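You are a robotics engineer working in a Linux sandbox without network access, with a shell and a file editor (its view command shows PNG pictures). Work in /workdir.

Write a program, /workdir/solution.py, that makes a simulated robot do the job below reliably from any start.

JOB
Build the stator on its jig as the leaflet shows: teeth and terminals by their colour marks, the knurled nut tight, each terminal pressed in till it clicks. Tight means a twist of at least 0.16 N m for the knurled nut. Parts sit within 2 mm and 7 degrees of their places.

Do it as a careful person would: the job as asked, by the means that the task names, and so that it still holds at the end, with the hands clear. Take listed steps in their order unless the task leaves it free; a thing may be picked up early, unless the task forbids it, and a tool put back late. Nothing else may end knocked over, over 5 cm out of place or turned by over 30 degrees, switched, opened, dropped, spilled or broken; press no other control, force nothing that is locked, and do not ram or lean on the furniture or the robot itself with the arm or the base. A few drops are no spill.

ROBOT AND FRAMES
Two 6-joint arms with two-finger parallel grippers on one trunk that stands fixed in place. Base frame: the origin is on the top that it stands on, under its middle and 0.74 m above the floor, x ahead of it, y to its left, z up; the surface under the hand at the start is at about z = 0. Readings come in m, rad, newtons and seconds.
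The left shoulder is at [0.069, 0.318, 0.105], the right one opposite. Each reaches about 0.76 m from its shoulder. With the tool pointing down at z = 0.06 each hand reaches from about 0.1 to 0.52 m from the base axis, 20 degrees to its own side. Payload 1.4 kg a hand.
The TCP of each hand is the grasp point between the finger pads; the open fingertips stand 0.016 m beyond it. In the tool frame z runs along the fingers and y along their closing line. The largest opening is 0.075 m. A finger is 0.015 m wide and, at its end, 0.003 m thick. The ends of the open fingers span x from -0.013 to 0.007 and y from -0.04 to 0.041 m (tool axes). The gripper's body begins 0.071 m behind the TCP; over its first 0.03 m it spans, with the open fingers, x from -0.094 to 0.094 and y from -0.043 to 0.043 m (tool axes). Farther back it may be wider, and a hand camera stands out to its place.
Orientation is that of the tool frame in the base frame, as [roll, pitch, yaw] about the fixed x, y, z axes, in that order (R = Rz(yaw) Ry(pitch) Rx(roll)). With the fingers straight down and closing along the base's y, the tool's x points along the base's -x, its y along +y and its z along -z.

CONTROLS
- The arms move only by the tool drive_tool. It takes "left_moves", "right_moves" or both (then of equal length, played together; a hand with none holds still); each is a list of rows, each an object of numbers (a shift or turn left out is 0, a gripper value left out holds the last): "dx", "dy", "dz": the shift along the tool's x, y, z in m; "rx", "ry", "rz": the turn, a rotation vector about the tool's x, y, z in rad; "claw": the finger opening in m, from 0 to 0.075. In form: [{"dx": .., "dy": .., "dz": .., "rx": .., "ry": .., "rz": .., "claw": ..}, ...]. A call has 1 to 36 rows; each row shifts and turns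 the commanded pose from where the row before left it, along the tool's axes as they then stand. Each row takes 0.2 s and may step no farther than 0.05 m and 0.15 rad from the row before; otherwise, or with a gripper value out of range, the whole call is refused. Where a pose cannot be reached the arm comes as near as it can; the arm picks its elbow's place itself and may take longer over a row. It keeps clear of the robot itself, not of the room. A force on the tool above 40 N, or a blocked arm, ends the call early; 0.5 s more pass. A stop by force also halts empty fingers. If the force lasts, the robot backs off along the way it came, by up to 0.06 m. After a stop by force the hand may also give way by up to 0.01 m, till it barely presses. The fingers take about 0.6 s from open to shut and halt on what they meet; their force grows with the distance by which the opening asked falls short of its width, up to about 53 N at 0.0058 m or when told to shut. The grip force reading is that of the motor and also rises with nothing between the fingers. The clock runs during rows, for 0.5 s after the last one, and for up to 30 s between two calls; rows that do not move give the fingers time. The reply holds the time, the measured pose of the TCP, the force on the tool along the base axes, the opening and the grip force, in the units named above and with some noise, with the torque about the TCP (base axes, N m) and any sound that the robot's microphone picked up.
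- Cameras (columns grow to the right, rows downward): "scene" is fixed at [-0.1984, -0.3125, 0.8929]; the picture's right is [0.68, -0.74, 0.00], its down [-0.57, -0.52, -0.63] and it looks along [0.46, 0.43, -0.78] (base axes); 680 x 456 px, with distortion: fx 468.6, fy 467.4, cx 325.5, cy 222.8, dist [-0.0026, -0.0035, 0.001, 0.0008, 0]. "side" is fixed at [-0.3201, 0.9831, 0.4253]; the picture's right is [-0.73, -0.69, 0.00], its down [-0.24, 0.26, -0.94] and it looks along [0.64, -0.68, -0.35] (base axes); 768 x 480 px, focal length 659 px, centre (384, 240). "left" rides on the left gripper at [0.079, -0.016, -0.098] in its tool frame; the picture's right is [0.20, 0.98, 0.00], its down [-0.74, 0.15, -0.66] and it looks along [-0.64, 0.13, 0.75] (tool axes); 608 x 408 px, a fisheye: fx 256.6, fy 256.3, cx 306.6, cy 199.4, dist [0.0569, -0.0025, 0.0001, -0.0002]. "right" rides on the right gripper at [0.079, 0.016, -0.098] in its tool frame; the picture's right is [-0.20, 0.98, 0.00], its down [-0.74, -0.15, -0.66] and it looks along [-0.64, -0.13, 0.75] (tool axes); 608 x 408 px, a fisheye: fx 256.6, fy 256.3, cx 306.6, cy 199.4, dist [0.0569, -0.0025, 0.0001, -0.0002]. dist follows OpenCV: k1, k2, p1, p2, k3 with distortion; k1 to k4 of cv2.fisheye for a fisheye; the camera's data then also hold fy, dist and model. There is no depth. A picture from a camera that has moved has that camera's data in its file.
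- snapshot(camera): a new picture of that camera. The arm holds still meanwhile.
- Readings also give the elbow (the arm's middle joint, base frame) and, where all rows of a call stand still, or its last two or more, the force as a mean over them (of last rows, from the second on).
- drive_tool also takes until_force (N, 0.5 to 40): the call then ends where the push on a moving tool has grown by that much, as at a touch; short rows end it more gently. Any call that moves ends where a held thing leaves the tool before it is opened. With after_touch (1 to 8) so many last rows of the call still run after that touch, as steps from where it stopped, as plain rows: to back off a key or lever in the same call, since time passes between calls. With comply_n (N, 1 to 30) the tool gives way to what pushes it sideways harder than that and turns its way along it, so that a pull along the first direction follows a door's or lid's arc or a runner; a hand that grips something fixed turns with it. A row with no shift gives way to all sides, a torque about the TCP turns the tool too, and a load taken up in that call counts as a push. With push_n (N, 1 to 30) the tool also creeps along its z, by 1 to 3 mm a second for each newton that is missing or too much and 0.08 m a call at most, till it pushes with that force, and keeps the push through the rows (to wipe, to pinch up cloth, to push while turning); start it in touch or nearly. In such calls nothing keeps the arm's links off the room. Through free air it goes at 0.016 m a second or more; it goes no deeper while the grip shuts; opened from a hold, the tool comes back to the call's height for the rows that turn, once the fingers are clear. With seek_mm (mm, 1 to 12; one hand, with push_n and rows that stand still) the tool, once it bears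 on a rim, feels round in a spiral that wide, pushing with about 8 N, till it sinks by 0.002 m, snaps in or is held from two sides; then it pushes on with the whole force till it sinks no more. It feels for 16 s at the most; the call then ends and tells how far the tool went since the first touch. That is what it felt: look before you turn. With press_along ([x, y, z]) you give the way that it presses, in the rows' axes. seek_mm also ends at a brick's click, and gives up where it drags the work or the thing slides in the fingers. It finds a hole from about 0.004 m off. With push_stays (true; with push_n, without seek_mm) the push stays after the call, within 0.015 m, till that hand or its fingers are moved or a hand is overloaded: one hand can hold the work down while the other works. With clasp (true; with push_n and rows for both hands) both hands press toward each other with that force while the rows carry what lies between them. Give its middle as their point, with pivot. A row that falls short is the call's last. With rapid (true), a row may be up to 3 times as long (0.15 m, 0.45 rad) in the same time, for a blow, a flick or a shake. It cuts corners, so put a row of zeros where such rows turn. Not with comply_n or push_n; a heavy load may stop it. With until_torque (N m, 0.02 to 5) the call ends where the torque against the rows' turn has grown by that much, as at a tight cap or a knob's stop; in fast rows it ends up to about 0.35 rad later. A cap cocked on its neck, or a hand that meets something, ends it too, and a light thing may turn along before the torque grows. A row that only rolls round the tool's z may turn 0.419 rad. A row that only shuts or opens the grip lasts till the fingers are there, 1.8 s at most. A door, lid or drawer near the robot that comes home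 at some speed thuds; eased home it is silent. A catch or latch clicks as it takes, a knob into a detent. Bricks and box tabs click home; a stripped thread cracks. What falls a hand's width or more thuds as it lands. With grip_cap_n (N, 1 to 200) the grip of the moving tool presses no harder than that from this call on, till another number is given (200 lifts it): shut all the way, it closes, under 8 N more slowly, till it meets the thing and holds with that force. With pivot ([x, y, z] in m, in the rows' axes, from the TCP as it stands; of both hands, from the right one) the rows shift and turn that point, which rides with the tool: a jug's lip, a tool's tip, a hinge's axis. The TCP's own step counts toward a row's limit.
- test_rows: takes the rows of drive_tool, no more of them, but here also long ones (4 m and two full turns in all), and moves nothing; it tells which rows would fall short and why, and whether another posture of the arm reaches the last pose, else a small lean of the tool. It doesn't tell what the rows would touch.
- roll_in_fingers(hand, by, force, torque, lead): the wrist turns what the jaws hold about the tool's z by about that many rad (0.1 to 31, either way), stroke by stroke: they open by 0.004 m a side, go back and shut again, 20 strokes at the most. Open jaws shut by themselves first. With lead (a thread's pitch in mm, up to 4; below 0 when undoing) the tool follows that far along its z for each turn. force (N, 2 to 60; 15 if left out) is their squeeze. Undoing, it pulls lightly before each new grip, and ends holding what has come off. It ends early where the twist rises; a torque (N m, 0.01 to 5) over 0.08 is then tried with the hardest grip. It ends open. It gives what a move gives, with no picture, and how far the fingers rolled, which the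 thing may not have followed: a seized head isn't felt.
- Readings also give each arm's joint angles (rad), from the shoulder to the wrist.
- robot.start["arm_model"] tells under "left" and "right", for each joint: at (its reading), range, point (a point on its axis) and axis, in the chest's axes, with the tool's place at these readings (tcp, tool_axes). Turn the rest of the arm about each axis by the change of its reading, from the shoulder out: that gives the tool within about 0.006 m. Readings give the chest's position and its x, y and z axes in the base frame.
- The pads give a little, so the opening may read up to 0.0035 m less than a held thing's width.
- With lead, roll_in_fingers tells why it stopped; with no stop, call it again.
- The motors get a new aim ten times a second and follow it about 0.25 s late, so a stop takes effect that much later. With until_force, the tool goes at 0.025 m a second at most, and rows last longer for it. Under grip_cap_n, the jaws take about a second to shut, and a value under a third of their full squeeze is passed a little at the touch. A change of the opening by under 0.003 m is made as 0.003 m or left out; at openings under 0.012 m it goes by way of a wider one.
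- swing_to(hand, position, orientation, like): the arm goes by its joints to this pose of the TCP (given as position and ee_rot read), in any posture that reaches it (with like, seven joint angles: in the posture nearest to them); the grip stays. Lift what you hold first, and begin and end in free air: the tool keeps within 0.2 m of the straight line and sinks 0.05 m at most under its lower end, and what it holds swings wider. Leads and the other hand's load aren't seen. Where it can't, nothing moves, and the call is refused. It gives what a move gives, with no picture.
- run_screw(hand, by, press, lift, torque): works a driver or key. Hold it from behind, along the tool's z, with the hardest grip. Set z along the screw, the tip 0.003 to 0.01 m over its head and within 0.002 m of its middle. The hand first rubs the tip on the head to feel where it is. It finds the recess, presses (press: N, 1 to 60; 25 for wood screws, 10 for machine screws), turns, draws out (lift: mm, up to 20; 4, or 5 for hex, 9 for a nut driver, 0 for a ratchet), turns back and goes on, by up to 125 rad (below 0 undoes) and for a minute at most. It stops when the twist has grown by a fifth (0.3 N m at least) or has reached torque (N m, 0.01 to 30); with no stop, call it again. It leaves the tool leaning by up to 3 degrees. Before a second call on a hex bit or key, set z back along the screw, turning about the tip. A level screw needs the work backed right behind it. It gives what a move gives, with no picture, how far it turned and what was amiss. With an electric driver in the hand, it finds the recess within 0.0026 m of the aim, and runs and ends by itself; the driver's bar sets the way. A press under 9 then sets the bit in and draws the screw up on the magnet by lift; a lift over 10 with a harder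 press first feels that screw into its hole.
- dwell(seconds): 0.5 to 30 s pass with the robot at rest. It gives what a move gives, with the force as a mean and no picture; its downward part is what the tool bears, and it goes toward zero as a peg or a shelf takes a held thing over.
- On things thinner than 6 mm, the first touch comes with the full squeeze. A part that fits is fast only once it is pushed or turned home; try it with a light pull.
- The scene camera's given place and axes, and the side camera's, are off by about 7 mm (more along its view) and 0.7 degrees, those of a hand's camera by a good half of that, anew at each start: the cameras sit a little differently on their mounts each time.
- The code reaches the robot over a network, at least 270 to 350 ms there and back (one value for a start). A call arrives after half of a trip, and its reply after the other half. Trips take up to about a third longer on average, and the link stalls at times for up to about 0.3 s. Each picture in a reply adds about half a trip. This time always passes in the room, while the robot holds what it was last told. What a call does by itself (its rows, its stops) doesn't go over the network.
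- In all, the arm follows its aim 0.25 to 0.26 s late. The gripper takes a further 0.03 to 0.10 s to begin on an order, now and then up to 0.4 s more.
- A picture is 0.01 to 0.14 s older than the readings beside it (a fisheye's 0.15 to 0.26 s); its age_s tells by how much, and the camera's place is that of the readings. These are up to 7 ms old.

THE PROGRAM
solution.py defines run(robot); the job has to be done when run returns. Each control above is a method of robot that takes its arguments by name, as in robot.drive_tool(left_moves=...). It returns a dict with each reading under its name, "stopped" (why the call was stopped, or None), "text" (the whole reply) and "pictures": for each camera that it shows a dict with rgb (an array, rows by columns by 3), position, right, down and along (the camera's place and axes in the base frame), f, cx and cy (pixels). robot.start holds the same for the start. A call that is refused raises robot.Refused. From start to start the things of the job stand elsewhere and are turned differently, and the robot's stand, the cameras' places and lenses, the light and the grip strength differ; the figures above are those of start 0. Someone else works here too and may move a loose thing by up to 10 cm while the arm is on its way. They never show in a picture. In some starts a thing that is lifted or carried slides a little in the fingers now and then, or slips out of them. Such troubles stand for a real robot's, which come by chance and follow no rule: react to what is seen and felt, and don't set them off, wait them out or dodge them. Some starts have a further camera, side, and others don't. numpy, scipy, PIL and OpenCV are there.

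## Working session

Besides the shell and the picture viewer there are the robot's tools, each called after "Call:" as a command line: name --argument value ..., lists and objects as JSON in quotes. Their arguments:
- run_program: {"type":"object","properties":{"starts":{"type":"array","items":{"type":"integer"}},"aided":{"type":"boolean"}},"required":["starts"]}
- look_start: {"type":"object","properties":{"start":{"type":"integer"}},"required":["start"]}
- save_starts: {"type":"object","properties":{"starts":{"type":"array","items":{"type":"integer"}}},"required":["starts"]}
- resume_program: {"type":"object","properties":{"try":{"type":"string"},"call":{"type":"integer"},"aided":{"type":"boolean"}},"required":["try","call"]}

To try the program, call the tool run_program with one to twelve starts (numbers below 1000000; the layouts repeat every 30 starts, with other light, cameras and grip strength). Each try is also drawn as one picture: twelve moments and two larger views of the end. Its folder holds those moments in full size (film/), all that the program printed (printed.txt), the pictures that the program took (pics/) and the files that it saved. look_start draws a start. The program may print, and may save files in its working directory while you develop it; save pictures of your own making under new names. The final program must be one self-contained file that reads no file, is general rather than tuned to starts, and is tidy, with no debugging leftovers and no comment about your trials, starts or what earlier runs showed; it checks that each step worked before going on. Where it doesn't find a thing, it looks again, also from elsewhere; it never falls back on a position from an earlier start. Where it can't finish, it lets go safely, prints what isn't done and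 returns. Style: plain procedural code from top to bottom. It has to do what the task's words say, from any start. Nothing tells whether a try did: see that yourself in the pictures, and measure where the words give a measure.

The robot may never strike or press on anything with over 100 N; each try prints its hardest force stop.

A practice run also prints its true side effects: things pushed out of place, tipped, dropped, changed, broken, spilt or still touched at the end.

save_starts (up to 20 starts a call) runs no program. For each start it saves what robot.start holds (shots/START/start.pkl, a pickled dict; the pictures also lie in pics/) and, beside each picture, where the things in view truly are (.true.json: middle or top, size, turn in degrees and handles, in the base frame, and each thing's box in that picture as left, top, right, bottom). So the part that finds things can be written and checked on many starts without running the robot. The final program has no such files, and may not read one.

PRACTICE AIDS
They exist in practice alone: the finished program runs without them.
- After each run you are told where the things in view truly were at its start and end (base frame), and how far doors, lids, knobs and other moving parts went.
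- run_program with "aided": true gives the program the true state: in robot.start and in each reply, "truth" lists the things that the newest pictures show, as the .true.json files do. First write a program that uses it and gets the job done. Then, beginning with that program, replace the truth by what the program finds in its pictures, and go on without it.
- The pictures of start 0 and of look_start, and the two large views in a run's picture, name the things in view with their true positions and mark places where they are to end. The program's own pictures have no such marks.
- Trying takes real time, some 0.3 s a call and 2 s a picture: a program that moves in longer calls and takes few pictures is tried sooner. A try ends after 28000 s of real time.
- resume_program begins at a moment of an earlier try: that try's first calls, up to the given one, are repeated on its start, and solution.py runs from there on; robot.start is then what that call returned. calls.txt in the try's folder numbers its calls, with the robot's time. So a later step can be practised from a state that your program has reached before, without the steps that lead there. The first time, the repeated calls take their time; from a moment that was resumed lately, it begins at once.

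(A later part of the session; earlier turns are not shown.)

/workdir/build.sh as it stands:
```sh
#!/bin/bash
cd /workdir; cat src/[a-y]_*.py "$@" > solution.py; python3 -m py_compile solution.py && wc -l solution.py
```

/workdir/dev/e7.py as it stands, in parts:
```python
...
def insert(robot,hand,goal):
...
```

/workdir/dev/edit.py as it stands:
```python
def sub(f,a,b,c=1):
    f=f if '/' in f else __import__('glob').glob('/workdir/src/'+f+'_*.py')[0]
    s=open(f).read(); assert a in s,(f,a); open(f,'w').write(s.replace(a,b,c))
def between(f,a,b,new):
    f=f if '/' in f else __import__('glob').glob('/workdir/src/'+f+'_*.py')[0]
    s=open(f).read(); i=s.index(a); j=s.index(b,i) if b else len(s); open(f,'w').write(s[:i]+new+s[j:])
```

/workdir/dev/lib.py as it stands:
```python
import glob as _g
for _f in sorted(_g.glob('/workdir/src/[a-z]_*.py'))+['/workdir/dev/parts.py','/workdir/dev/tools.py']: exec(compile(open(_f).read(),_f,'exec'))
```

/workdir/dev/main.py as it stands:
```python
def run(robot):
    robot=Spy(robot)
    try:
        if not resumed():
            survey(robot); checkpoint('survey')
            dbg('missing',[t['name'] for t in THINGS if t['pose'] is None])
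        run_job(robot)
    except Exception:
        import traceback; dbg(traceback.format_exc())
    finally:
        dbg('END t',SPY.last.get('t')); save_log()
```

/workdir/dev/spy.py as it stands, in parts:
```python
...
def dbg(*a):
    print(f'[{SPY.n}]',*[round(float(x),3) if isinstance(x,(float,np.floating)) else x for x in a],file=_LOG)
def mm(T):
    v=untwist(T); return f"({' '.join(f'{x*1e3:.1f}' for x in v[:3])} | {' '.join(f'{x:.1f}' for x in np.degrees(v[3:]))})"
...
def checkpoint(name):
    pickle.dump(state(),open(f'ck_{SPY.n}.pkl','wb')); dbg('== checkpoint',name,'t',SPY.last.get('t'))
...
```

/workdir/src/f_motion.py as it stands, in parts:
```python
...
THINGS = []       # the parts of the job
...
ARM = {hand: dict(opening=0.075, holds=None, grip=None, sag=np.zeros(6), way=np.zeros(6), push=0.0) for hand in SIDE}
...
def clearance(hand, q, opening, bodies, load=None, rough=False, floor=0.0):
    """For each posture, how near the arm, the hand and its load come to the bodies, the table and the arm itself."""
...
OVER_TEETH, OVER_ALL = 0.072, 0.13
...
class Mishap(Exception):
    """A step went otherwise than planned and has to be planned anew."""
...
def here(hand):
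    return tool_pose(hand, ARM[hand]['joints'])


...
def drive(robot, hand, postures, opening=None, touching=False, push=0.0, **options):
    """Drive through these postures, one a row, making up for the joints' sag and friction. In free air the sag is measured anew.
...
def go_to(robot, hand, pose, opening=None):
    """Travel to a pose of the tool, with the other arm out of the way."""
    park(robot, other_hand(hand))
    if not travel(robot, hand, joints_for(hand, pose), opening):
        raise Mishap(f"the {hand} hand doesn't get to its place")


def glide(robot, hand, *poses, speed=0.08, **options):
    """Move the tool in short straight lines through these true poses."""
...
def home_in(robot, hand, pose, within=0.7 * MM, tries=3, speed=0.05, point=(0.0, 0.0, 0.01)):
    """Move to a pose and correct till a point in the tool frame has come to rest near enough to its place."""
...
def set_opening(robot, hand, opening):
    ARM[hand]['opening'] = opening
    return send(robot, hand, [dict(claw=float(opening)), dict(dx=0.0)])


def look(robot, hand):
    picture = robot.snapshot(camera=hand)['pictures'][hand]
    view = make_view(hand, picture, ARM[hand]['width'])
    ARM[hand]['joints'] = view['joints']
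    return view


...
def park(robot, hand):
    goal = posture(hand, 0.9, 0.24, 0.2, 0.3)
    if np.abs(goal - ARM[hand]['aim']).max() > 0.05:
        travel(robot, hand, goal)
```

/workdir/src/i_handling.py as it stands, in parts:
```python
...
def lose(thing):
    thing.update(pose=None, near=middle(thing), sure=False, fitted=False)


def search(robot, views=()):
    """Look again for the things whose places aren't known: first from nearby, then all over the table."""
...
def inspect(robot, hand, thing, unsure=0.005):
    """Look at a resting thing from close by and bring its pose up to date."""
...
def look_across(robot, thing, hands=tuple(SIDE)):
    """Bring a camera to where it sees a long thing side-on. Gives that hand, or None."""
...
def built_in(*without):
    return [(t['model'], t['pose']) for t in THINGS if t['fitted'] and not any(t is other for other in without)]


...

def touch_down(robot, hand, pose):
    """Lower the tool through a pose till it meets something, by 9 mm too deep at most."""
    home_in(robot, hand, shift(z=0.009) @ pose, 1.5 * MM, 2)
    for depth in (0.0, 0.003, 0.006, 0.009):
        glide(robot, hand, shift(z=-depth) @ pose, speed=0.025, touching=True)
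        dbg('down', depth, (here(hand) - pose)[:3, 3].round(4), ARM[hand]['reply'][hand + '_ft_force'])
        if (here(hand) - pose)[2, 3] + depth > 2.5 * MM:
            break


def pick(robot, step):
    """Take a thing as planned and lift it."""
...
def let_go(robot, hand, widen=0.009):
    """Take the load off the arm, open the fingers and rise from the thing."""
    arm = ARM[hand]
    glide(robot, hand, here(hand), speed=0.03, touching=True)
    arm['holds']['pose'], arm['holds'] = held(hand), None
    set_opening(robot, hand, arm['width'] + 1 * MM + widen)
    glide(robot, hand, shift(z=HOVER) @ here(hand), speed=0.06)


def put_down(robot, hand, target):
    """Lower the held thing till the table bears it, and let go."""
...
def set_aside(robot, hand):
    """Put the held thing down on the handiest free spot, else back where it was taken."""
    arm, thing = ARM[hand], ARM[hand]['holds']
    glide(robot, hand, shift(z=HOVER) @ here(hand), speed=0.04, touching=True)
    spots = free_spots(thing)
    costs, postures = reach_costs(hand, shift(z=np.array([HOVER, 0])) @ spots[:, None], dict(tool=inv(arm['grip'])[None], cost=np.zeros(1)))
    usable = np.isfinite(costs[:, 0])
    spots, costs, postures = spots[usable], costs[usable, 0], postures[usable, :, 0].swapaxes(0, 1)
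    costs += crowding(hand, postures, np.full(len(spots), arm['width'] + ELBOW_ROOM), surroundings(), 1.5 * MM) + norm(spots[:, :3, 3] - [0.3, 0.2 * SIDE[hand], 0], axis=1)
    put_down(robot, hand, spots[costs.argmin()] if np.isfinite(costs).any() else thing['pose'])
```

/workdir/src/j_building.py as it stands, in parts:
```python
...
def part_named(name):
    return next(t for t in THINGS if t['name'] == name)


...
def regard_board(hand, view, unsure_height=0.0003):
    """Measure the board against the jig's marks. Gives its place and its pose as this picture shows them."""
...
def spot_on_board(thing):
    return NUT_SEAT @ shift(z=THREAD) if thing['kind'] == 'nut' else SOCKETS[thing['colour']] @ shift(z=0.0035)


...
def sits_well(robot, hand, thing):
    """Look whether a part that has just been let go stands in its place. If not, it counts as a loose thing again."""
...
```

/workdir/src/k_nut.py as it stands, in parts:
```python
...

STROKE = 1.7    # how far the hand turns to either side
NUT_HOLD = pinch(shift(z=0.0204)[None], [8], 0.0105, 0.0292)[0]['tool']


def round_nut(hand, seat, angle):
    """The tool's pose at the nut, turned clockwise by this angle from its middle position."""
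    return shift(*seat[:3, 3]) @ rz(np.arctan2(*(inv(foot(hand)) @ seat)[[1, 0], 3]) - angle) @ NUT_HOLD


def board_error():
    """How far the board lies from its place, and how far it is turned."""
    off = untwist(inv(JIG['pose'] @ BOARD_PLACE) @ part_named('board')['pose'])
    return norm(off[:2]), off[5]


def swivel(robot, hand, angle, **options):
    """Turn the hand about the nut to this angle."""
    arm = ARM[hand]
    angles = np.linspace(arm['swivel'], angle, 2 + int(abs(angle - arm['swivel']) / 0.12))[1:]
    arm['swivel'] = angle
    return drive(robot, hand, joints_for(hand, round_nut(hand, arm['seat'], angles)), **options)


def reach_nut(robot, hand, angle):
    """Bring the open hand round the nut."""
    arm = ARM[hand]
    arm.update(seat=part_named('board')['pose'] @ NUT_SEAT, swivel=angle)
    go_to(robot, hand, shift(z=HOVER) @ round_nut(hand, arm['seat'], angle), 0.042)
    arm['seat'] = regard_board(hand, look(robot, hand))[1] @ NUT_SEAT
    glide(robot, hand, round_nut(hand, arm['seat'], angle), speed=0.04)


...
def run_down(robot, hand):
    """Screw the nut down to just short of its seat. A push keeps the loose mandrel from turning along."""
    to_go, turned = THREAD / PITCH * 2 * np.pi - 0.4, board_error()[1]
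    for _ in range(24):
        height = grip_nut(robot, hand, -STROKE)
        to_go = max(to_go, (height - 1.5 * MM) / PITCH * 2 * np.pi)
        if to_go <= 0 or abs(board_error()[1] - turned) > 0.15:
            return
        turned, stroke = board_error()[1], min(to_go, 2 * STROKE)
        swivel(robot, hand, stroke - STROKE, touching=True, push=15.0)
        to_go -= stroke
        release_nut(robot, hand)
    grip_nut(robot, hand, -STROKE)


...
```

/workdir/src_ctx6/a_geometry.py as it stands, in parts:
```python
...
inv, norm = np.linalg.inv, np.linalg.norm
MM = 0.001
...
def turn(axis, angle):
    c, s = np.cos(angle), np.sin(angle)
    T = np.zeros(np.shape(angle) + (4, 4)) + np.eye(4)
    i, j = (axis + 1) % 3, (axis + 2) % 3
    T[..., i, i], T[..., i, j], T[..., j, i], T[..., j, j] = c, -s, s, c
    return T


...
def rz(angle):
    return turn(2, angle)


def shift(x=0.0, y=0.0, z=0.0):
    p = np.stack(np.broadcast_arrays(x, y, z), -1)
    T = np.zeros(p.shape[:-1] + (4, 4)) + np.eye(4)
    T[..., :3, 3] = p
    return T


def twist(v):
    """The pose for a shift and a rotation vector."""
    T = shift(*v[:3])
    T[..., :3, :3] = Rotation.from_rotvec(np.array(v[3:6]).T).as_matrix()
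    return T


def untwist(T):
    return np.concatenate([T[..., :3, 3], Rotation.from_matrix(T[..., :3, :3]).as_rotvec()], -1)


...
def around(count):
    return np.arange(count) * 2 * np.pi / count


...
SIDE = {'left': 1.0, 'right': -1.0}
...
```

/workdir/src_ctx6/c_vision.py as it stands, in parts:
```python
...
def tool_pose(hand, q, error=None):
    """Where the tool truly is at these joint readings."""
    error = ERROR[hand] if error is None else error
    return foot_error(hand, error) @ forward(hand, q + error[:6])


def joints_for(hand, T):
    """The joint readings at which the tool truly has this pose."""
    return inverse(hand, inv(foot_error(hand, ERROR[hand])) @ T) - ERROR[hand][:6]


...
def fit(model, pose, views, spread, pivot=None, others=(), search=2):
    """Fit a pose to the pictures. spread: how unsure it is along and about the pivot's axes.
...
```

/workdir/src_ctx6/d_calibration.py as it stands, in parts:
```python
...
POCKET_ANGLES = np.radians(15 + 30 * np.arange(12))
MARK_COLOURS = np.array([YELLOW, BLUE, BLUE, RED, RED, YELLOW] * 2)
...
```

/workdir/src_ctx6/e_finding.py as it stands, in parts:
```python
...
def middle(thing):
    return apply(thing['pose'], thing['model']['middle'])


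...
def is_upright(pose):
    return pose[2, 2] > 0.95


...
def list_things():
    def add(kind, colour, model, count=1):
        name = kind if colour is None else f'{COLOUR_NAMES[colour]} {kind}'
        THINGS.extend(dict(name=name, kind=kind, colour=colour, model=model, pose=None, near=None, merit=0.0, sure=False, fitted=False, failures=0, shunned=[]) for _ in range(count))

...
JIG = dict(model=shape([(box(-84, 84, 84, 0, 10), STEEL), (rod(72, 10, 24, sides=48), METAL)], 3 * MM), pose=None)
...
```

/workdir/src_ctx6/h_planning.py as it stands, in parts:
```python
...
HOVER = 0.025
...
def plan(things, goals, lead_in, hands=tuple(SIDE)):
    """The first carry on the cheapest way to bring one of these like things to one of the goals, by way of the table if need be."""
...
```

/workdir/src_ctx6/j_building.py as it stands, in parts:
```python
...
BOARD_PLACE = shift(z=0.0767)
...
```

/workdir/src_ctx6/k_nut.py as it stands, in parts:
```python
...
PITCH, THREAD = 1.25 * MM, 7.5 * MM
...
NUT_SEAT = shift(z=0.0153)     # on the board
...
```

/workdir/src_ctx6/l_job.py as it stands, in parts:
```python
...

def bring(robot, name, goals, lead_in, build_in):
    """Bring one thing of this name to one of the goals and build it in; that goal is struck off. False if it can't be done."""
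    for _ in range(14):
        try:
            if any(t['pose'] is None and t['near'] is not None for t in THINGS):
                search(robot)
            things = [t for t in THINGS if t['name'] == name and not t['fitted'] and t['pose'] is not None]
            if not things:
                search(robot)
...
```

```bash
cd /workdir && python3 - <<'E'
exec(open('/workdir/dev/edit.py').read())
between('k','def reach_nut(',None,'''def hover_over_nut(robot, hand, angle):
    """Bring the open hand over the nut and measure the board."""
    go_to(robot, hand, shift(z=HOVER) @ round_nut(hand, part_named('board')['pose'] @ NUT_SEAT, angle), NUT_OPENING)
    ARM[hand].update(seat=regard_board(hand, look(robot, hand), 0.001)[1] @ NUT_SEAT, swivel=angle)


def grip_nut(robot, hand, angle):
    """Take the nut with the hand at this angle. Gives how high it stands over its seat."""
    arm, nut = ARM[hand], part_named('nut')
    if angle == arm['swivel']:
        glide(robot, hand, round_nut(hand, arm['seat'], angle), speed=0.04)
    else:
        swivel(robot, hand, angle)
    view = look(robot, hand)
    seat = regard_board(hand, view)[1] @ NUT_SEAT
    over = inv(part_named('board')['pose'] @ NUT_SEAT) @ nut['pose']
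    seen, support = fit(nut['model'], seat @ shift(z=over[2, 3]), [view], [0.0005, 0.0005, 0.002, 0, 0, 0])
    dbg('nut', support, mm(inv(seat) @ seen))
    if support < 0.15:
        lose(nut)
        raise Mishap('the nut is not on its stud')
    height = (inv(seat) @ seen)[2, 3]
    nut['pose'], arm['seat'] = part_named('board')['pose'] @ NUT_SEAT @ shift(z=height), seen @ shift(z=-height)
    home_in(robot, hand, round_nut(hand, arm['seat'], angle), 1.2 * MM)
    set_opening(robot, hand, 0.0)
    arm.update(holds=nut, grip=inv(here(hand)) @ arm['seat'] @ shift(z=height))
    return height


def release_nut(robot, hand):
    drive(robot, hand, ARM[hand]['aim'][None], touching=True)
    drive(robot, hand, ARM[hand]['joints'][None], touching=True)
    ARM[hand]['holds'] = None
    set_opening(robot, hand, NUT_OPENING)


def turned_since(angle):
    """How far the board has gone clockwise since it had this turn."""
    return np.angle(np.exp(1j * (angle - board_error()[1])))


def run_down(robot, hand):
    """Screw the nut down to just short of its seat, and take it anew. A push keeps the loose mandrel from turning along."""
    nut, before = part_named('nut'), board_error()[1]
    for _ in range(24):
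        height = grip_nut(robot, hand, -STROKE)
        nut['to go'] = max(nut['to go'], (height - 1.5 * MM) / PITCH * 2 * np.pi)
        if nut['to go'] <= 0 or (turned_since(before) > 0.15 and height < 1.5 * MM):
            return
        before, stroke = board_error()[1], min(nut['to go'], 2 * STROKE)
        swivel(robot, hand, stroke - STROKE, touching=True, push=15.0)
        nut['to go'] -= stroke
        release_nut(robot, hand)
    raise Mishap("the nut doesn't run down")


def draw_up(robot, hand):
    """Turn the gripped nut on under a firm push, till the mandrel's friction on the jig has given way and the board has followed
    for a good while. That takes 0.0085 N m for each newton that the mandrel bears. False if the stroke ends first."""
    before = board_error()[1]
    for angle in np.linspace(-STROKE, STROKE, 4)[1:]:
        reply = swivel(robot, hand, angle, touching=True, push=31.0)
        regard_board(hand, look(robot, hand))
        dbg('   draw', angle, reply[hand + '_ft_force'], reply[hand + '_moment'][2], mm(inv(round_nut(hand, ARM[hand]['seat'], angle)) @ here(hand)))
        if turned_since(before) > 0.5:
            return reply[hand + '_ft_force'][2] > 18
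    return False


def board_is_true(within):
    """Whether no socket of the board is farther than this from its place."""
    aside, turned = board_error()
    return aside + 0.035 * abs(turned) < within


def true_board(robot, hand):
    """With the tight nut in the fingers, turn and shift the board to its place, easing the mandrel's weight off the jig. Then let go."""
    arm = ARM[hand]
    drive(robot, hand, arm['aim'][None], touching=True)
    swivel(robot, hand, np.clip(arm['swivel'] + board_error()[1], -STROKE, STROKE), touching=True)
    for _ in range(6):
        place, seen = regard_board(hand, look(robot, hand))
        if board_is_true(0.6 * MM) or abs(board_error()[1]) > 0.15:
            break
        off = untwist(inv(seen) @ place) * [1, 1, 0, 0, 0, 1]
        glide(robot, hand, seen @ twist(off) @ inv(seen) @ tool_pose(hand, arm['aim']), speed=0.02, touching=True, push=-2.0)
    release_nut(robot, hand)
    rise(robot, hand)


def nut_hand():
    return 'left' if JIG['pose'][1, 3] > 0 else 'right'


def tighten_nut(robot):
    hand, nut = nut_hand(), part_named('nut')
    hover_over_nut(robot, hand, -STROKE)
    run_down(robot, hand)
    checkpoint('run down')
    nut['tight'] = draw_up(robot, hand)
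    if not nut['tight']:
        raise Mishap('the nut is not tight yet')
    true_board(robot, hand)
    checkpoint('tight')


def align_board(robot, within):
    """Look at the board from over the nut, the fingers between the terminals, and set it true by the nut till it is."""
    hand, nut = nut_hand(), part_named('nut')
    for _ in range(4):
        angles = np.linspace(-1.0, 1.0, 21) - board_error()[1] / 2
        postures = joints_for(hand, round_nut(hand, part_named('board')['pose'] @ NUT_SEAT, angles))
        terminals = [t for t in THINGS if t['fitted'] and t['kind'] == 'terminal']
        gaps = clearance(hand, postures, NUT_OPENING, terminals).clip(max=0.004) - 0.001 * np.abs(angles - angles[10])
        hover_over_nut(robot, hand, angles[np.nanargmax(gaps)])
        dbg('ALIGN', board_error(), np.nanmax(gaps))
        if board_is_true(within):
            break
        grip_nut(robot, hand, ARM[hand]['swivel'])
        true_board(robot, hand)
''')
sub('k',"""STROKE = 1.7    # how far the hand turns to either side
""","""STROKE = 1.7    # how far the hand turns to either side
NUT_OPENING = 0.04
""")
sub('i',"""    glide(robot, hand, shift(z=HOVER) @ here(hand), speed=0.06)


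def put_down""","""    rise(robot, hand)


def put_down""")
sub('i',"""def touch_down(""","""def rise(robot, hand):
    glide(robot, hand, shift(z=HOVER) @ here(hand), speed=0.06)


def touch_down(""")
sub('i',"""    glide(robot, hand, shift(z=HOVER) @ here(hand), speed=0.04, touching=True)
    spots""","""    spots""")
between('l','def bring(',None,'''ORDER = ('red tooth', 'yellow tooth', 'blue tooth', 'sleeve', 'mandrel', 'board', 'nut', 'blue terminal', 'yellow terminal', 'red terminal')


def loose(name):
    return [t for t in THINGS if t['name'] == name and not t['fitted']]


def goals_for(thing):
    """The poses in which a thing may end, the way from them to where building in begins, and the step that does it."""
    jig, board, kind = JIG['pose'], part_named('board')['pose'], thing['kind']
    if kind == 'tooth':
        pockets = jig @ rz(POCKET_ANGLES[MARK_COLOURS == thing['colour']]) @ shift(0.039, 0, 0.0154)
        return [goal for goal in pockets if all(norm(pose - goal) > 0.01 for _, pose in built_in())], shift(0.025, 0, 0.025), fit_tooth
    if kind == 'sleeve':
        return jig @ rz(np.pi / 2 + around(2)) @ shift(z=0.024), shift(z=0.064), fit_sleeve
    if kind == 'mandrel':
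        return jig @ rz(around(12)) @ shift(z=0.024), shift(z=0.064), fit_mandrel
    if kind == 'board':
        return [jig @ BOARD_PLACE], shift(z=0.042), fit_board
    if kind == 'nut':
        return board @ spot_on_board(thing) @ rz(around(12)), shift(z=0.025), fit_nut
    return board @ spot_on_board(thing) @ rz(around(24)), BESIDE_SOCKET, fit_terminal


def bring(robot, name):
    """Carry one thing of this name to its place and build it in, or to where it can be taken better."""
    if any(t['pose'] is None and t['near'] is not None for t in THINGS) or all(t['pose'] is None for t in loose(name)):
        search(robot)
    things = [t for t in loose(name) if t['pose'] is not None]
    if not things:
        raise Mishap(f'no {name} is to be seen')
    if things[0]['kind'] == 'terminal' and not things[0]['sure']:
        hand = look_across(robot, things[0])
        if hand:
            inspect(robot, hand, things[0])
        things[0]['sure'] = True
    goals, lead_in, build_in = goals_for(things[0])
    step = plan(things, goals, lead_in)
    if step is None:
        dbg('NO PLAN', name, [middle(t).round(3) for t in things])
        for thing in things:
            lose(thing)
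        raise Mishap(f'there is no way to take a {name}')
    hand, thing, goal = step['hand'], step['thing'], step['target']
    dbg('PLAN', hand, name, middle(thing).round(3), 'up' if is_upright(thing['pose']) else 'lying', int(step['grip'][1]), step['goal'], goal[:3, 3].round(3))
    pick(robot, step)
    if step['goal'] is None:
        put_down(robot, hand, goal)
        return
    go_to(robot, hand, goal @ lead_in @ inv(ARM[hand]['grip']))
    if not build_in(robot, hand, goal):
        raise Mishap(f"the {name} doesn't go in")
    let_go(robot, hand)
    if thing['kind'] in ('nut', 'terminal'):
        goal = part_named('board')['pose'] @ spot_on_board(thing)
    thing.update({'pose': goal, 'fitted': True, 'tight': False, 'to go': THREAD / PITCH * 2 * np.pi - 0.4})
    if not sits_well(robot, hand, thing):
        lose(thing)
        raise Mishap(f"the {name} doesn't sit in its place")
    checkpoint('fitted ' + name)


def free_hands(robot):
    """After a mishap: lift the hands, and set down what they hold."""
    for hand, arm in ARM.items():
        if arm['holds'] and arm['holds']['fitted']:
            release_nut(robot, hand)
        if here(hand)[2, 3] < OVER_ALL:
            rise(robot, hand)
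        if arm['holds']:
            set_aside(robot, hand)


def not_done():
    nut = part_named('nut')
    steps = [name for name in ORDER if loose(name)]
    if not (nut['fitted'] and nut['tight']):
        steps.insert(sum(name in ORDER[:7] for name in steps), 'tightening')
    return steps


def run_job(robot):
    """Work through the leaflet's steps, planning anew after each mishap."""
    upset, setbacks = False, 0
    while not_done() and setbacks < 12:
        step, left = not_done()[0], sum(not t['fitted'] for t in THINGS) + len(not_done())
        try:
            if upset:
                free_hands(robot)
            if step == 'tightening':
                tighten_nut(robot)
                align_board(robot, 1.5 * MM)
            else:
                bring(robot, step)
            if not not_done():
                align_board(robot, 1.0 * MM)
            upset = False
        except Mishap as mishap:
            print(mishap)
            dbg('MISHAP', mishap)
            upset = True
        setbacks = 0 if sum(not t['fitted'] for t in THINGS) + len(not_done()) < left else setbacks + 1
    for hand in SIDE:
        park(robot, hand)
    print('not done:', not_done())
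''')
sub('e',"sure=False, fitted=False,","sure=False, fitted=False, tight=False,")
E
./build.sh dev/spy.py dev/main.py; cat t29.py
```

```text
2032 solution.py
exec(open('dev/lib.py').read())
list_things()
for t in THINGS[:-3]:
    if t['colour'] in (None,RED): print(t['name'],len(list_grips(t['kind'])),len(usable_grips(t)['cost']),usable_grips(t)['final'].sum(),end='; ')
def setup(run):
    E,W,jig,T=pickle.load(open(run+'/quick.pkl','rb')); ERROR.update(E); JIG['pose']=jig; FIXTURES.clear()
    P,TR,L=pickle.load(open(run+'/found.pkl','rb'))
    for t,p in zip(THINGS,P): t['pose']=p; t['fitted']=False
    FIXTURES.append(body([(rod(55, 0, 600, sides=16), DARK)], np.eye(4)))
    FIXTURES.extend(body([(rod(42, 0, 110, sides=16), DARK), (box(-45, 30, 102, 0, 8), DARK)], foot(hand)) for hand in SIDE)
    FIXTURES.extend([JIG,body([([(x, y, z) for x, z in ((0, 0), (95, 305), (200, 0)) for y in (-216, 216)], PAPER)],L)])
    return jig
def sim(name,goals,lead):
    out=''
    for k in range(4):
        things=[t for t in THINGS if t['name']==name and not t['fitted']]
        p=plan(things,goals,lead)
        if p is None:
            t=things[0]; G=usable_grips(t); hv=shift(z=np.array([HOVER,HOVER/2,0]))
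            for h in SIDE:
                c,q=reach_costs(h,(hv@t['pose'])[None],G); ok=np.isfinite(c[0])
                if ok.any(): out+=f' [{h} ik {ok.sum()} gap '+str(np.sort([clearance(h,q[0][:,g],G['width'][g]+ELBOW_ROOM,surroundings(t),floor=-.01).min() for g in np.nonzero(ok)[0]])[::-1][:4]*1e3)+']'
            return out+'FAIL'+str([middle(t).round(2) for t in things]),None
        p['thing']['pose']=p['target']; out+=p['hand'][0]+str(round(np.degrees(np.arccos(-p['tool'][2,2]))))
        if p['goal'] is not None: p['thing']['fitted']=True; return out,p['goal']
    return out+'LOOP',None
print()
for run in RUNS[int(sys.argv[1])::2]:
    jig=setup(run); t0=time.time(); o=[]
    for c in range(3):
        goals=[jig@rz(a)@shift(0.039,0,0.0154) for a,m in zip(POCKET_ANGLES,MARK_COLOURS) if m==c]
        for i in range(4):
            s,g=sim(COLOUR_NAMES[c]+' tooth',goals,shift(0.025,0,0.025)); o.append(s)
            if g is not None: goals.pop(g)
    o.append('| S '+sim('sleeve',jig@shift(z=0.024)@rz(np.pi/2+around(2)),shift(z=0.06))[0])
    o.append('M '+sim('mandrel',jig@shift(z=0.024)@rz(around(24)),shift(z=0.06))[0])
    o.append('B '+sim('board',[jig@shift(z=0.076)],shift(z=0.04))[0])
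    o.append('N '+sim('nut',jig@shift(z=0.091)@rz(around(24)),shift(z=0.025))[0])
    for c in (BLUE,YELLOW,RED): o.append('T '+sim(COLOUR_NAMES[c]+' terminal',jig@shift(z=0.0805)@SOCKETS[c]@rz(around(24)),shift(z=0.02))[0])
    print(run[-7:],round(jig[1,3],2),round(time.time()-t0),' '.join(o))
```

Call:
resume_program --try "024_start2" --call 512 --aided true

```text
start 2: the program ran to its end; ended at 933 s after 8 calls; force stops 0; side effects: st nut is still touched; picture: runs/030_start2/film.png
truly, at the start (base frame, m): red wound tooth middle [0.06, -0.123, 0.031], turned -10.0 degrees; red wound tooth middle [0.368, 0.187, 0.031], turned -6.0 degrees; yellow wound tooth middle [0.406, -0.209, 0.031], turned 67.0 degrees; yellow wound tooth middle [0.134, 0.163, 0.031], turned 54.0 degrees; blue wound tooth middle [0.398, -0.113, 0.031], turned 127.0 degrees; blue wound tooth middle [0.144, 0.264, 0.031], turned -148.0 degrees; red wound tooth middle [0.371, 0.138, 0.031], turned -49.0 degrees; red wound tooth middle [0.133, -0.117, 0.031], turned 14.0 degrees; yellow wound tooth middle [0.389, 0.065, 0.031], turned 100.0 degrees; yellow wound tooth middle [0.454, -0.163, 0.031], turned 37.0 degrees; blue wound tooth middle [0.428, -0.056, 0.031], turned 51.0 degrees; blue wound tooth middle [0.395, -0.161, 0.031], turned -24.0 degrees; stator sleeve middle [0.358, 0.463, 0.015], turned -155.0 degrees; centring mandrel middle [0.405, 0.308, 0.041], turned -67.0 degrees; connection board middle [0.522, -0.323, 0.008], turned -111.0 degrees; knurled nut middle [0.354, -0.222, 0.01], turned -104.0 degrees
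truly, at the end (base frame, m): red wound tooth middle [0.319, -0.004, 0.046], turned -45.0 degrees; yellow wound tooth middle [0.25, 0.014, 0.046], turned -164.0 degrees; blue wound tooth middle [0.279, -0.015, 0.046], turned -104.0 degrees; red wound tooth middle [0.3, -0.015, 0.046], turned -75.0 degrees; yellow wound tooth middle [0.25, 0.035, 0.046], turned 165.0 degrees; blue wound tooth middle [0.261, -0.004, 0.046], turned -134.0 degrees; stator sleeve middle [0.291, 0.024, 0.039], turned 90.0 degrees; centring mandrel middle [0.289, 0.026, 0.065], turned -53.0 degrees; connection board middle [0.289, 0.025, 0.084], turned -87.0 degrees; knurled nut middle [0.289, 0.026, 0.109], turned -75.0 degrees; red terminal middle [0.13, -0.446, 0.006], turned 37.0 degrees; yellow terminal middle [0.201, -0.282, 0.006], turned 102.0 degrees; blue terminal middle [0.426, -0.389, 0.006], turned -4.0 degrees; black tooth tray middle [0.26, -0.175, 0.007], turned -90.0 degrees; black tooth tray middle [0.26, 0.225, 0.007], turned -90.0 degrees; terminal holder middle [0.27, -0.34, 0.008], turned -90.0 degrees
```

```bash
cd /workdir && cat runs/030_start2/debug.txt | cut -c1-200
```

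```text
[513] resumed (np.float64(0.02459634447715723), '/workdir/runs/024_start2/ck_512.pkl')
[514]    travel left 2.0 (0.2 0.2 -0.0 | -0.4 -0.1 -0.1) [ 6.  6.  1.  3. -0.  7.]
[515] locate 0.608 (-0.7 0.6 2.2 | -0.0 0.0 0.2)
[515] board 0.645 (-1.3 0.4 0.0 | -0.0 -0.0 3.1) mandrel[0.289, 0.026, 0.065]-53/0 board[0.289, 0.025, 0.084]-87/0 nut[0.289, 0.026, 0.109]-75/0
[517] locate 0.512 (-1.7 0.0 2.4 | -0.0 0.1 0.1)
[517] board 0.63 (-1.2 0.5 -0.1 | -0.0 -0.0 2.9) mandrel[0.289, 0.026, 0.065]-53/0 board[0.289, 0.025, 0.084]-87/0 nut[0.289, 0.026, 0.109]-75/0
[517] nut 0.552 (0.6 0.8 6.7 | -0.0 0.0 -0.0)
[518]    home [ 1.2 -0.5  1.7]
[519]    home [ 0.5 -0.5  0.2]
[520] Traceback (most recent call last):
  File "solution.py", line 2028, in run
    run_job(robot)
    ~~~~~~~^^^^^^^
  File "solution.py", line 1953, in run_job
    tighten_nut(robot)
    ~~~~~~~~~~~^^^^^^^
  File "solution.py", line 1836, in tighten_nut
    run_down(robot, hand)
    ~~~~~~~~^^^^^^^^^^^^^
  File "solution.py", line 1785, in run_down
    nut['to go'] = max(nut['to go'], (height - 1.5 * MM) / PITCH * 2 * np.pi)
                       ~~~^^^^^^^^^
KeyError: 'to go'

[520] END t 933.0
```

```bash
cd /workdir && python3 - <<'E'
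exec(open('/workdir/dev/edit.py').read())
sub('e',"tight=False,","tight=False, turned=0.0,")
sub('l',"thing.update({'pose': goal, 'fitted': True, 'tight': False, 'to go': THREAD / PITCH * 2 * np.pi - 0.4})","thing.update(pose=goal, fitted=True, turned=0.0)")
sub('k',"""        nut['to go'] = max(nut['to go'], (height - 1.5 * MM) / PITCH * 2 * np.pi)
        if nut['to go'] <= 0 or""","""        to_go = max(THREAD / PITCH * 2 * np.pi - 0.4 - nut['turned'], (height - 1.5 * MM) / PITCH * 2 * np.pi)
        if to_go < 0.01 or""")
sub('k',"min(nut['to go'], 2 * STROKE)","min(to_go, 2 * STROKE)")
sub('k',"nut['to go'] -= stroke","nut['turned'] += stroke")
E
./build.sh dev/spy.py dev/main.py
```

```text
2032 solution.py
```

Call:
resume_program --try "024_start2" --call 512 --aided true

```text
start 2: the program ran to its end; ended at 1944 s after 539 calls; force stops 0; side effects: none; picture: runs/031_start2/film.png
truly, at the start (base frame, m): red wound tooth middle [0.06, -0.123, 0.031], turned -10.0 degrees; red wound tooth middle [0.368, 0.187, 0.031], turned -6.0 degrees; yellow wound tooth middle [0.406, -0.209, 0.031], turned 67.0 degrees; yellow wound tooth middle [0.134, 0.163, 0.031], turned 54.0 degrees; blue wound tooth middle [0.398, -0.113, 0.031], turned 127.0 degrees; blue wound tooth middle [0.144, 0.264, 0.031], turned -148.0 degrees; red wound tooth middle [0.371, 0.138, 0.031], turned -49.0 degrees; red wound tooth middle [0.133, -0.117, 0.031], turned 14.0 degrees; yellow wound tooth middle [0.389, 0.065, 0.031], turned 100.0 degrees; yellow wound tooth middle [0.454, -0.163, 0.031], turned 37.0 degrees; blue wound tooth middle [0.428, -0.056, 0.031], turned 51.0 degrees; blue wound tooth middle [0.395, -0.161, 0.031], turned -24.0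 degrees; stator sleeve middle [0.358, 0.463, 0.015], turned -155.0 degrees; centring mandrel middle [0.405, 0.308, 0.041], turned -67.0 degrees; connection board middle [0.522, -0.323, 0.008], turned -111.0 degrees; knurled nut middle [0.354, -0.222, 0.01], turned -104.0 degrees
truly, at the end (base frame, m): red wound tooth middle [0.261, 0.054, 0.046], turned 135.0 degrees; yellow wound tooth middle [0.25, 0.014, 0.046], turned -165.0 degrees; blue wound tooth middle [0.279, -0.015, 0.046], turned -105.0 degrees; blue wound tooth middle [0.319, 0.054, 0.046], turned 45.0 degrees; red wound tooth middle [0.279, 0.065, 0.046], turned 105.0 degrees; yellow wound tooth middle [0.25, 0.035, 0.046], turned 165.0 degrees; blue wound tooth middle [0.301, 0.065, 0.046], turned 75.0 degrees; blue wound tooth middle [0.261, -0.004, 0.046], turned -135.0 degrees; stator sleeve middle [0.291, 0.025, 0.039], turned 90.0 degrees; centring mandrel middle [0.29, 0.025, 0.065], turned -42.0 degrees; connection board middle [0.29, 0.024, 0.084], turned -90.0 degrees; knurled nut middle [0.29, 0.025, 0.102], turned -64.0 degrees; red terminal middle [0.255, 0.025, 0.096], turned 72.0 degrees; yellow terminal middle [0.307, -0.006, 0.096], turned -80.0 degrees; blue terminal middle [0.308, 0.054, 0.096], turned 165.0 degrees; terminal holder middle [0.27, -0.34, 0.008], turned -90.0 degrees
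the yellow terminal doesn't go in
the yellow terminal doesn't go in
not done: []
```

```bash
cd /workdir && awk '/checkpoint run down/{f=1} f' runs/031_start2/debug.txt | grep -v "locate\|travel" | cut -c1-200 | head -120
```

```text
[608] == checkpoint run down t 1182.0
[610] board 0.508 (0.9 1.0 -0.7 | 0.0 0.0 -35.1) mandrel[0.29, 0.026, 0.065]-90/0 board[0.29, 0.027, 0.084]-125/0 nut[0.29, 0.026, 0.102]-113/0
[610]    draw -0.567 [-1.8, 1.2, 24.9] 0.22 (3.0 -0.4 8.8 | -0.6 1.5 -1.3)
[613] board 0.676 (-1.8 0.2 0.1 | -0.0 0.0 -2.8) mandrel[0.289, 0.025, 0.065]-58/0 board[0.288, 0.025, 0.084]-93/0 nut[0.289, 0.025, 0.102]-81/0
[615] board 0.636 (-1.6 -0.2 0.2 | -0.0 0.0 0.4) mandrel[0.289, 0.024, 0.065]-55/0 board[0.288, 0.024, 0.084]-89/0 nut[0.289, 0.024, 0.102]-78/0
[617] board 0.624 (-1.3 -0.1 0.4 | -0.0 0.0 0.1) mandrel[0.289, 0.024, 0.066]-55/0 board[0.289, 0.025, 0.084]-90/0 nut[0.289, 0.024, 0.102]-78/0
[619] board 0.607 (-1.0 -0.2 -0.1 | 0.0 0.0 0.2) mandrel[0.29, 0.024, 0.066]-55/1 board[0.289, 0.024, 0.084]-90/1 nut[0.29, 0.024, 0.102]-78/1
[621] board 0.64 (-0.6 0.0 0.3 | -0.0 0.0 0.0) mandrel[0.29, 0.025, 0.066]-55/1 board[0.289, 0.025, 0.084]-90/1 nut[0.29, 0.024, 0.102]-78/1
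[623] board 0.621 (0.9 0.2 0.2 | -0.0 0.0 -0.2) mandrel[0.291, 0.025, 0.066]-56/1 board[0.291, 0.025, 0.084]-90/1 nut[0.292, 0.025, 0.102]-78/1
[628] == checkpoint tight t 1211.6
[630] board 0.63 (0.3 0.2 -0.4 | 0.0 0.0 0.1) mandrel[0.291, 0.025, 0.065]-55/0 board[0.29, 0.025, 0.084]-90/0 nut[0.291, 0.025, 0.102]-78/0
[630] ALIGN (np.float64(0.00031663563403465145), np.float64(0.0021588863290719334)) 0.004
[633] rivals [0.66 0.75] [0.95 0.97]
[633] inspect blue terminal 0.748 0.967 (-4.5 1.1 31.4 | 179.2 0.0 0.1)
[633] PLAN right blue terminal [ 0.434 -0.379  0.011] lying 0 19 [0.3   0.062 0.08 ]
[635] inspect blue terminal 0.601 0.956 (-1.5 -0.4 -0.5 | 0.2 0.1 0.0)
[636]    home [-0.2  0.2 -0.2]
[637]    home [0.2 0.1 0.1]
[638] down 0.0 [-0.0001 -0.0002 -0.0005] [-0.4, 0.5, 1.8]
[639] down 0.003 [-0.0001 -0.0004 -0.0005] [-3.4, 1.1, 4.9]
[640] down 0.006 [-0.0001 -0.0004 -0.0007] [-4.4, 1.0, 9.2]
[642] inspect blue terminal 0.291 0.676 (0.0 1.0 0.7 | 0.4 0.1 -0.0)
[642] grip off (-0.3 -0.1 -0.9 | 0.2 -0.2 0.0)
[643] shut 0.01 57.6
[645] load 0 [0.42 0.41] [0.5 0.5] (-0.5 -0.4 -0.2 | 0.3 1.7 -0.1)
[647] load 0 [0.39 0.43] [0.9 0.9] (0.9 -0.0 0.6 | 0.0 -1.4 -0.0)
[647] board 0.455 (1.1 0.9 2.7 | 0.0 0.0 0.8) mandrel[0.291, 0.025, 0.065]-55/0 board[0.29, 0.025, 0.084]-90/0 nut[0.291, 0.025, 0.102]-78/0
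[649] board 0.399 (1.5 0.8 3.7 | -0.0 -0.0 1.3) mandrel[0.291, 0.025, 0.065]-55/0 board[0.29, 0.025, 0.084]-90/0 nut[0.291, 0.025, 0.102]-78/0
[649] over socket board[0.29, 0.025, 0.084]-90/0 blue[0.304, 0.057, 0.112]165/1
[650]    home [-0.2 -1.  -1.2]
[651]    home [ 0.2 -1.1 -1.2]
[652]    home [-0.4  1.3  1.1]
[653]    at 0.012 (-0.3 0.5 13.8 | 0.3 -0.1 0.1) [0.7, 0.1, 0.1] 
[654]    at 0.009 (0.5 0.4 10.7 | 0.6 -0.0 -0.2) [0.3, 1.9, 1.6] 
[655]    at 0.006 (-0.2 0.6 7.3 | 0.1 -0.1 -0.1) [0.2, 0.5, 1.2] 
[656]    at 0.003 (0.3 0.3 6.2 | 0.2 -0.3 -0.1) [0.3, 1.6, 0.3] 
[657]    at 0.0 (-0.3 0.9 4.0 | 0.3 -0.3 -0.0) [0.4, -0.1, 0.8] 
[658]    at -0.003 (0.5 1.3 1.9 | 0.5 -0.6 0.1) [0.4, 5.8, 2.5] 
[659]    at -0.006 (1.8 1.1 1.6 | 0.6 -0.9 -0.0) [0.5, 1.1, 1.4] 
[660]    at -0.009 (2.8 1.1 1.8 | 0.6 -1.3 -0.0) [0.0, 0.9, 3.5] 
[661]   call drive_tool right {} t 1270.0 F [0.3, -1.8, 7.5] w 0.01 {'heard': 'snap'}
[661]    press 10 (0.7 -0.6 -1.7 | -0.3 0.2 -0.1) [0.3, -1.8, 7.5] snap
[666] board 0.245 (2.8 -1.8 0.2 | -0.0 -0.0 -0.7) mandrel[0.291, 0.025, 0.065]-55/0 board[0.291, 0.025, 0.084]-92/0 nut[0.291, 0.025, 0.102]-78/0
[666] SITS blue terminal 0.38 0.564 (1.0 -0.2 1.6 | 0.2 0.6 0.0) blue[0.31, 0.055, 0.096]164/0
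[666] == checkpoint fitted blue terminal t 1276.7
[668] rivals [0.76 0.67] [0.98 0.96]
[668] inspect yellow terminal 0.763 0.979 (-2.0 -1.0 -1.4 | -0.3 0.0 0.0)
[668] PLAN right yellow terminal [ 0.207 -0.284  0.009] lying 14 None [ 0.149 -0.124  0.006]
[670] inspect yellow terminal 0.695 0.982 (0.1 1.0 -1.8 | 0.1 -0.1 -0.0)
[671]    home [ 1.3 -1.   0.8]
[672]    home [0.6 0.7 0.1]
[673] down 0.0 [ 0.0005 -0.0003  0.0004] [0.5, 0.2, 0.2]
[674] down 0.003 [ 0.0006  0.0001 -0.0004] [-0.3, 0.2, 3.3]
[676] inspect yellow terminal 0.685 0.983 (-0.4 -0.0 0.1 | 0.2 -0.1 -0.0)
[676] grip off (-0.5 -0.3 -0.5 | 0.5 0.3 0.4)
[677] shut 0.011 58.0
[679] load 0 [0.52 0.54] [0.97 0.97] (-0.1 0.0 0.3 | 0.0 -0.3 -0.0)
[681] load 1 [0.49 0.56] [0.97 0.97] (-1.0 -0.0 1.3 | 0.5 -0.7 -0.1)
[682]    home [-0.9  0.3  0.3]
[683] down 0.0 [ 0.0003 -0.      0.0025] [-1.4, 0.4, 4.3]
[684] down 0.003 [0.0001 0.0001 0.0024] [-0.3, -0.2, 8.0]
[688] inspect yellow terminal 0.727 0.982 (1.1 4.3 -0.5 | -0.4 -0.2 -0.0)
[688] PLAN right yellow terminal [ 0.132 -0.128  0.008] lying 0 11 [ 0.304 -0.     0.08 ]
[690] inspect yellow terminal 0.696 0.976 (0.4 0.5 0.5 | 0.4 -0.3 0.0)
[691]    home [ 0.8  0.  -0.8]
[692]    home [ 0.   0.7 -0.1]
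[693] down 0.0 [-0.0002  0.0001  0.0005] [-0.2, 0.8, 1.3]
[694] down 0.003 [-0.0002 -0.0003 -0.0011] [-0.8, 0.1, 2.8]
[695] down 0.006 [-0.0002  0.0001 -0.0013] [-1.2, -0.6, 7.6]
[697] inspect yellow terminal 0.651 0.953 (-0.3 0.2 1.4 | 0.1 0.2 -0.0)
[697] grip off (-0.5 1.4 -0.8 | 0.4 -0.4 -0.0)
[698] shut 0.011 57.8
[700] load 1 [0.62 0.72] [0.92 0.91] (-0.9 -0.8 4.1 | 0.4 -0.4 -0.2)
[702] load 1 [0.44 0.5 ] [0.91 0.91] (3.9 -0.2 1.4 | -0.1 -8.2 0.1)
[702] board 0.459 (1.3 0.0 1.2 | -0.0 -0.0 -1.6) mandrel[0.291, 0.025, 0.065]-55/0 board[0.291, 0.025, 0.084]-92/0 nut[0.291, 0.025, 0.102]-78/0
[704] board 0.392 (1.3 0.5 1.1 | -0.0 0.0 -2.3) mandrel[0.291, 0.025, 0.065]-55/0 board[0.291, 0.025, 0.084]-92/0 nut[0.291, 0.025, 0.102]-78/0
[704] over socket board[0.291, 0.025, 0.084]-92/0
[705]    home [0.4 0.8 0.3]
[706]    home [-0.  -0.8 -0.5]
[707]    home [-0.   0.8  1.4]
[708]    at 0.012 (0.6 0.1 14.6 | -0.1 -0.2 -0.2) [0.8, 0.2, 1.3] 
[709]    at 0.009 (1.8 -1.6 13.7 | -0.7 -0.7 -0.1) [1.4, 0.6, 2.0] 
[710]    at 0.006 (1.8 -1.3 9.0 | -0.4 -0.8 -0.1) [0.0, 0.7, 1.3] 
[711]    at 0.003 (3.1 -2.0 8.4 | -0.7 -1.2 0.0) [0.1, -0.6, 1.3] 
[712]    at 0.0 (3.6 -2.2 7.7 | -0.9 -1.5 0.1) [-0.7, -0.3, 2.7] 
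[713]    at -0.003 (3.3 -2.1 7.1 | -1.0 -1.9 0.0) [-1.2, -1.3, 3.6] 
[714]    press 10 (0.6 -0.4 4.3 | -0.0 -0.0 -0.3) [-1.6, 0.6, 7.0] 
[715]    press 15 (-0.5 -0.7 2.7 | -0.1 -0.0 -0.2) [0.8, -2.5, 14.8] 
[716]    press 20 (-0.4 0.2 -0.9 | 0.4 0.3 -0.0) [-2.4, -1.4, 18.7] 
[717]    press 25 (-1.5 1.8 -4.4 | 0.8 0.7 -0.1) [1.0, -0.4, 26.1] 
[718]    press 30 (-1.7 1.5 -5.4 | 0.8 0.3 -0.3) [2.2, -0.6, 31.5] 
[721] load 0 [0.6  0.61] [0.9 0.9] (-0.1 0.1 -0.1 | -0.1 -0.0 0.0)
[721] board 0.412 (0.7 -0.3 1.3 | -0.0 -0.0 -5.8) mandrel[0.291, 0.025, 0.065]-55/0 board[0.291, 0.025, 0.084]-96/0 nut[0.291, 0.025, 0.102]-78/0
[723] board 0.362 (0.6 -0.1 1.7 | -0.0 -0.0 -5.9) mandrel[0.291, 0.025, 0.065]-55/0 board[0.291, 0.025, 0.084]-96/0 nut[0.291, 0.025, 0.102]-78/0
[723] over socket board[0.291, 0.025, 0.084]-96/0
[724]    home [0.2 0.4 1.1]
[725]    home [-0.5 -0.7 -0.5]
[726]    home [-0.3 -0.8 -0.4]
[727]    at 0.012 (0.3 -1.6 14.2 | -0.4 -0.2 -0.0) [0.3, 0.3, 1.2] 
[728]    at 0.009 (1.2 -2.0 14.0 | -0.6 -0.5 -0.1) [0.5, -1.0, 2.7] 
[729]    at 0.006 (1.7 -2.4 13.8 | -0.8 -0.7 -0.0) [1.0, -0.5, 3.2] 
[730]    at 0.003 (2.7 -2.9 13.1 | -1.2 -1.0 0.0) [0.9, 0.0, 2.0] 
[731]    press 10 (-1.0 -0.5 4.6 | 0.3 1.1 -0.2) [-1.2, 1.3, 5.6] 
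[732]    press 15 (-1.0 -0.3 2.8 | 0.4 0.7 -0.3) [-0.4, 0.6, 15.4] 
[733]    press 20 (-2.4 0.7 0.7 | 0.5 0.7 -0.3) [0.1, 0.8, 19.8] 
[734]    press 25 (-2.0 2.1 -4.1 | 0.9 0.9 -0.1) [1.1, -0.4, 23.8] 
[735]    press 30 (-2.4 2.4 -5.4 | 1.1 0.6 -0.3) [3.7, -4.0, 31.8] 
[738] load 0 [0.6 0.6] [0.9  0.89] (0.1 -0.0 0.1 | -0.0 -0.2 0.0)
[738] board 0.413 (0.9 -1.2 0.7 | -0.0 -0.0 -11.7) mandrel[0.291, 0.025, 0.065]-56/0 board[0.291, 0.024, 0.084]-101/0 nut[0.291, 0.025, 0.102]-78/0
[740] board 0.349 (1.0 -1.1 1.2 | -0.0 -0.0 -11.5) mandrel[0.291, 0.025, 0.065]-56/0 board[0.291, 0.024, 0.084]-101/0 nut[0.291, 0.025, 0.102]-78/0
[740] over socket board[0.291, 0.024, 0.084]-101/0
[741]    home [ 1.2 -0.4  0.6]
[742]    home [0.6 0.2 1.5]
[743]    home [ 0.3 -0.2 -0.4]
[744]    at 0.012 (0.3 -0.2 14.2 | -0.2 -0.4 -0.2) [0.3, -1.4, 2.4] 
[745]    at 0.009 (0.6 -0.6 14.2 | -0.3 -0.4 -0.0) [-0.4, -0.5, 3.0] 
[746]    at 0.006 (1.7 -1.1 9.5 | -0.5 -0.7 -0.1) [0.9, -1.0, 1.6] 
[747]    at 0.003 (1.9 -2.0 9.1 | -0.7 -0.8 -0.0) [0.1, -0.8, 2.4] 
[748]    at 0.0 (2.8 -2.9 8.3 | -1.0 -1.0 -0.0) [-0.1, -0.1, 2.7] 
[749]    press 10 (-0.4 -2.6 4.5 | -0.6 0.6 -0.3) [-0.5, 1.2, 7.1] 
```

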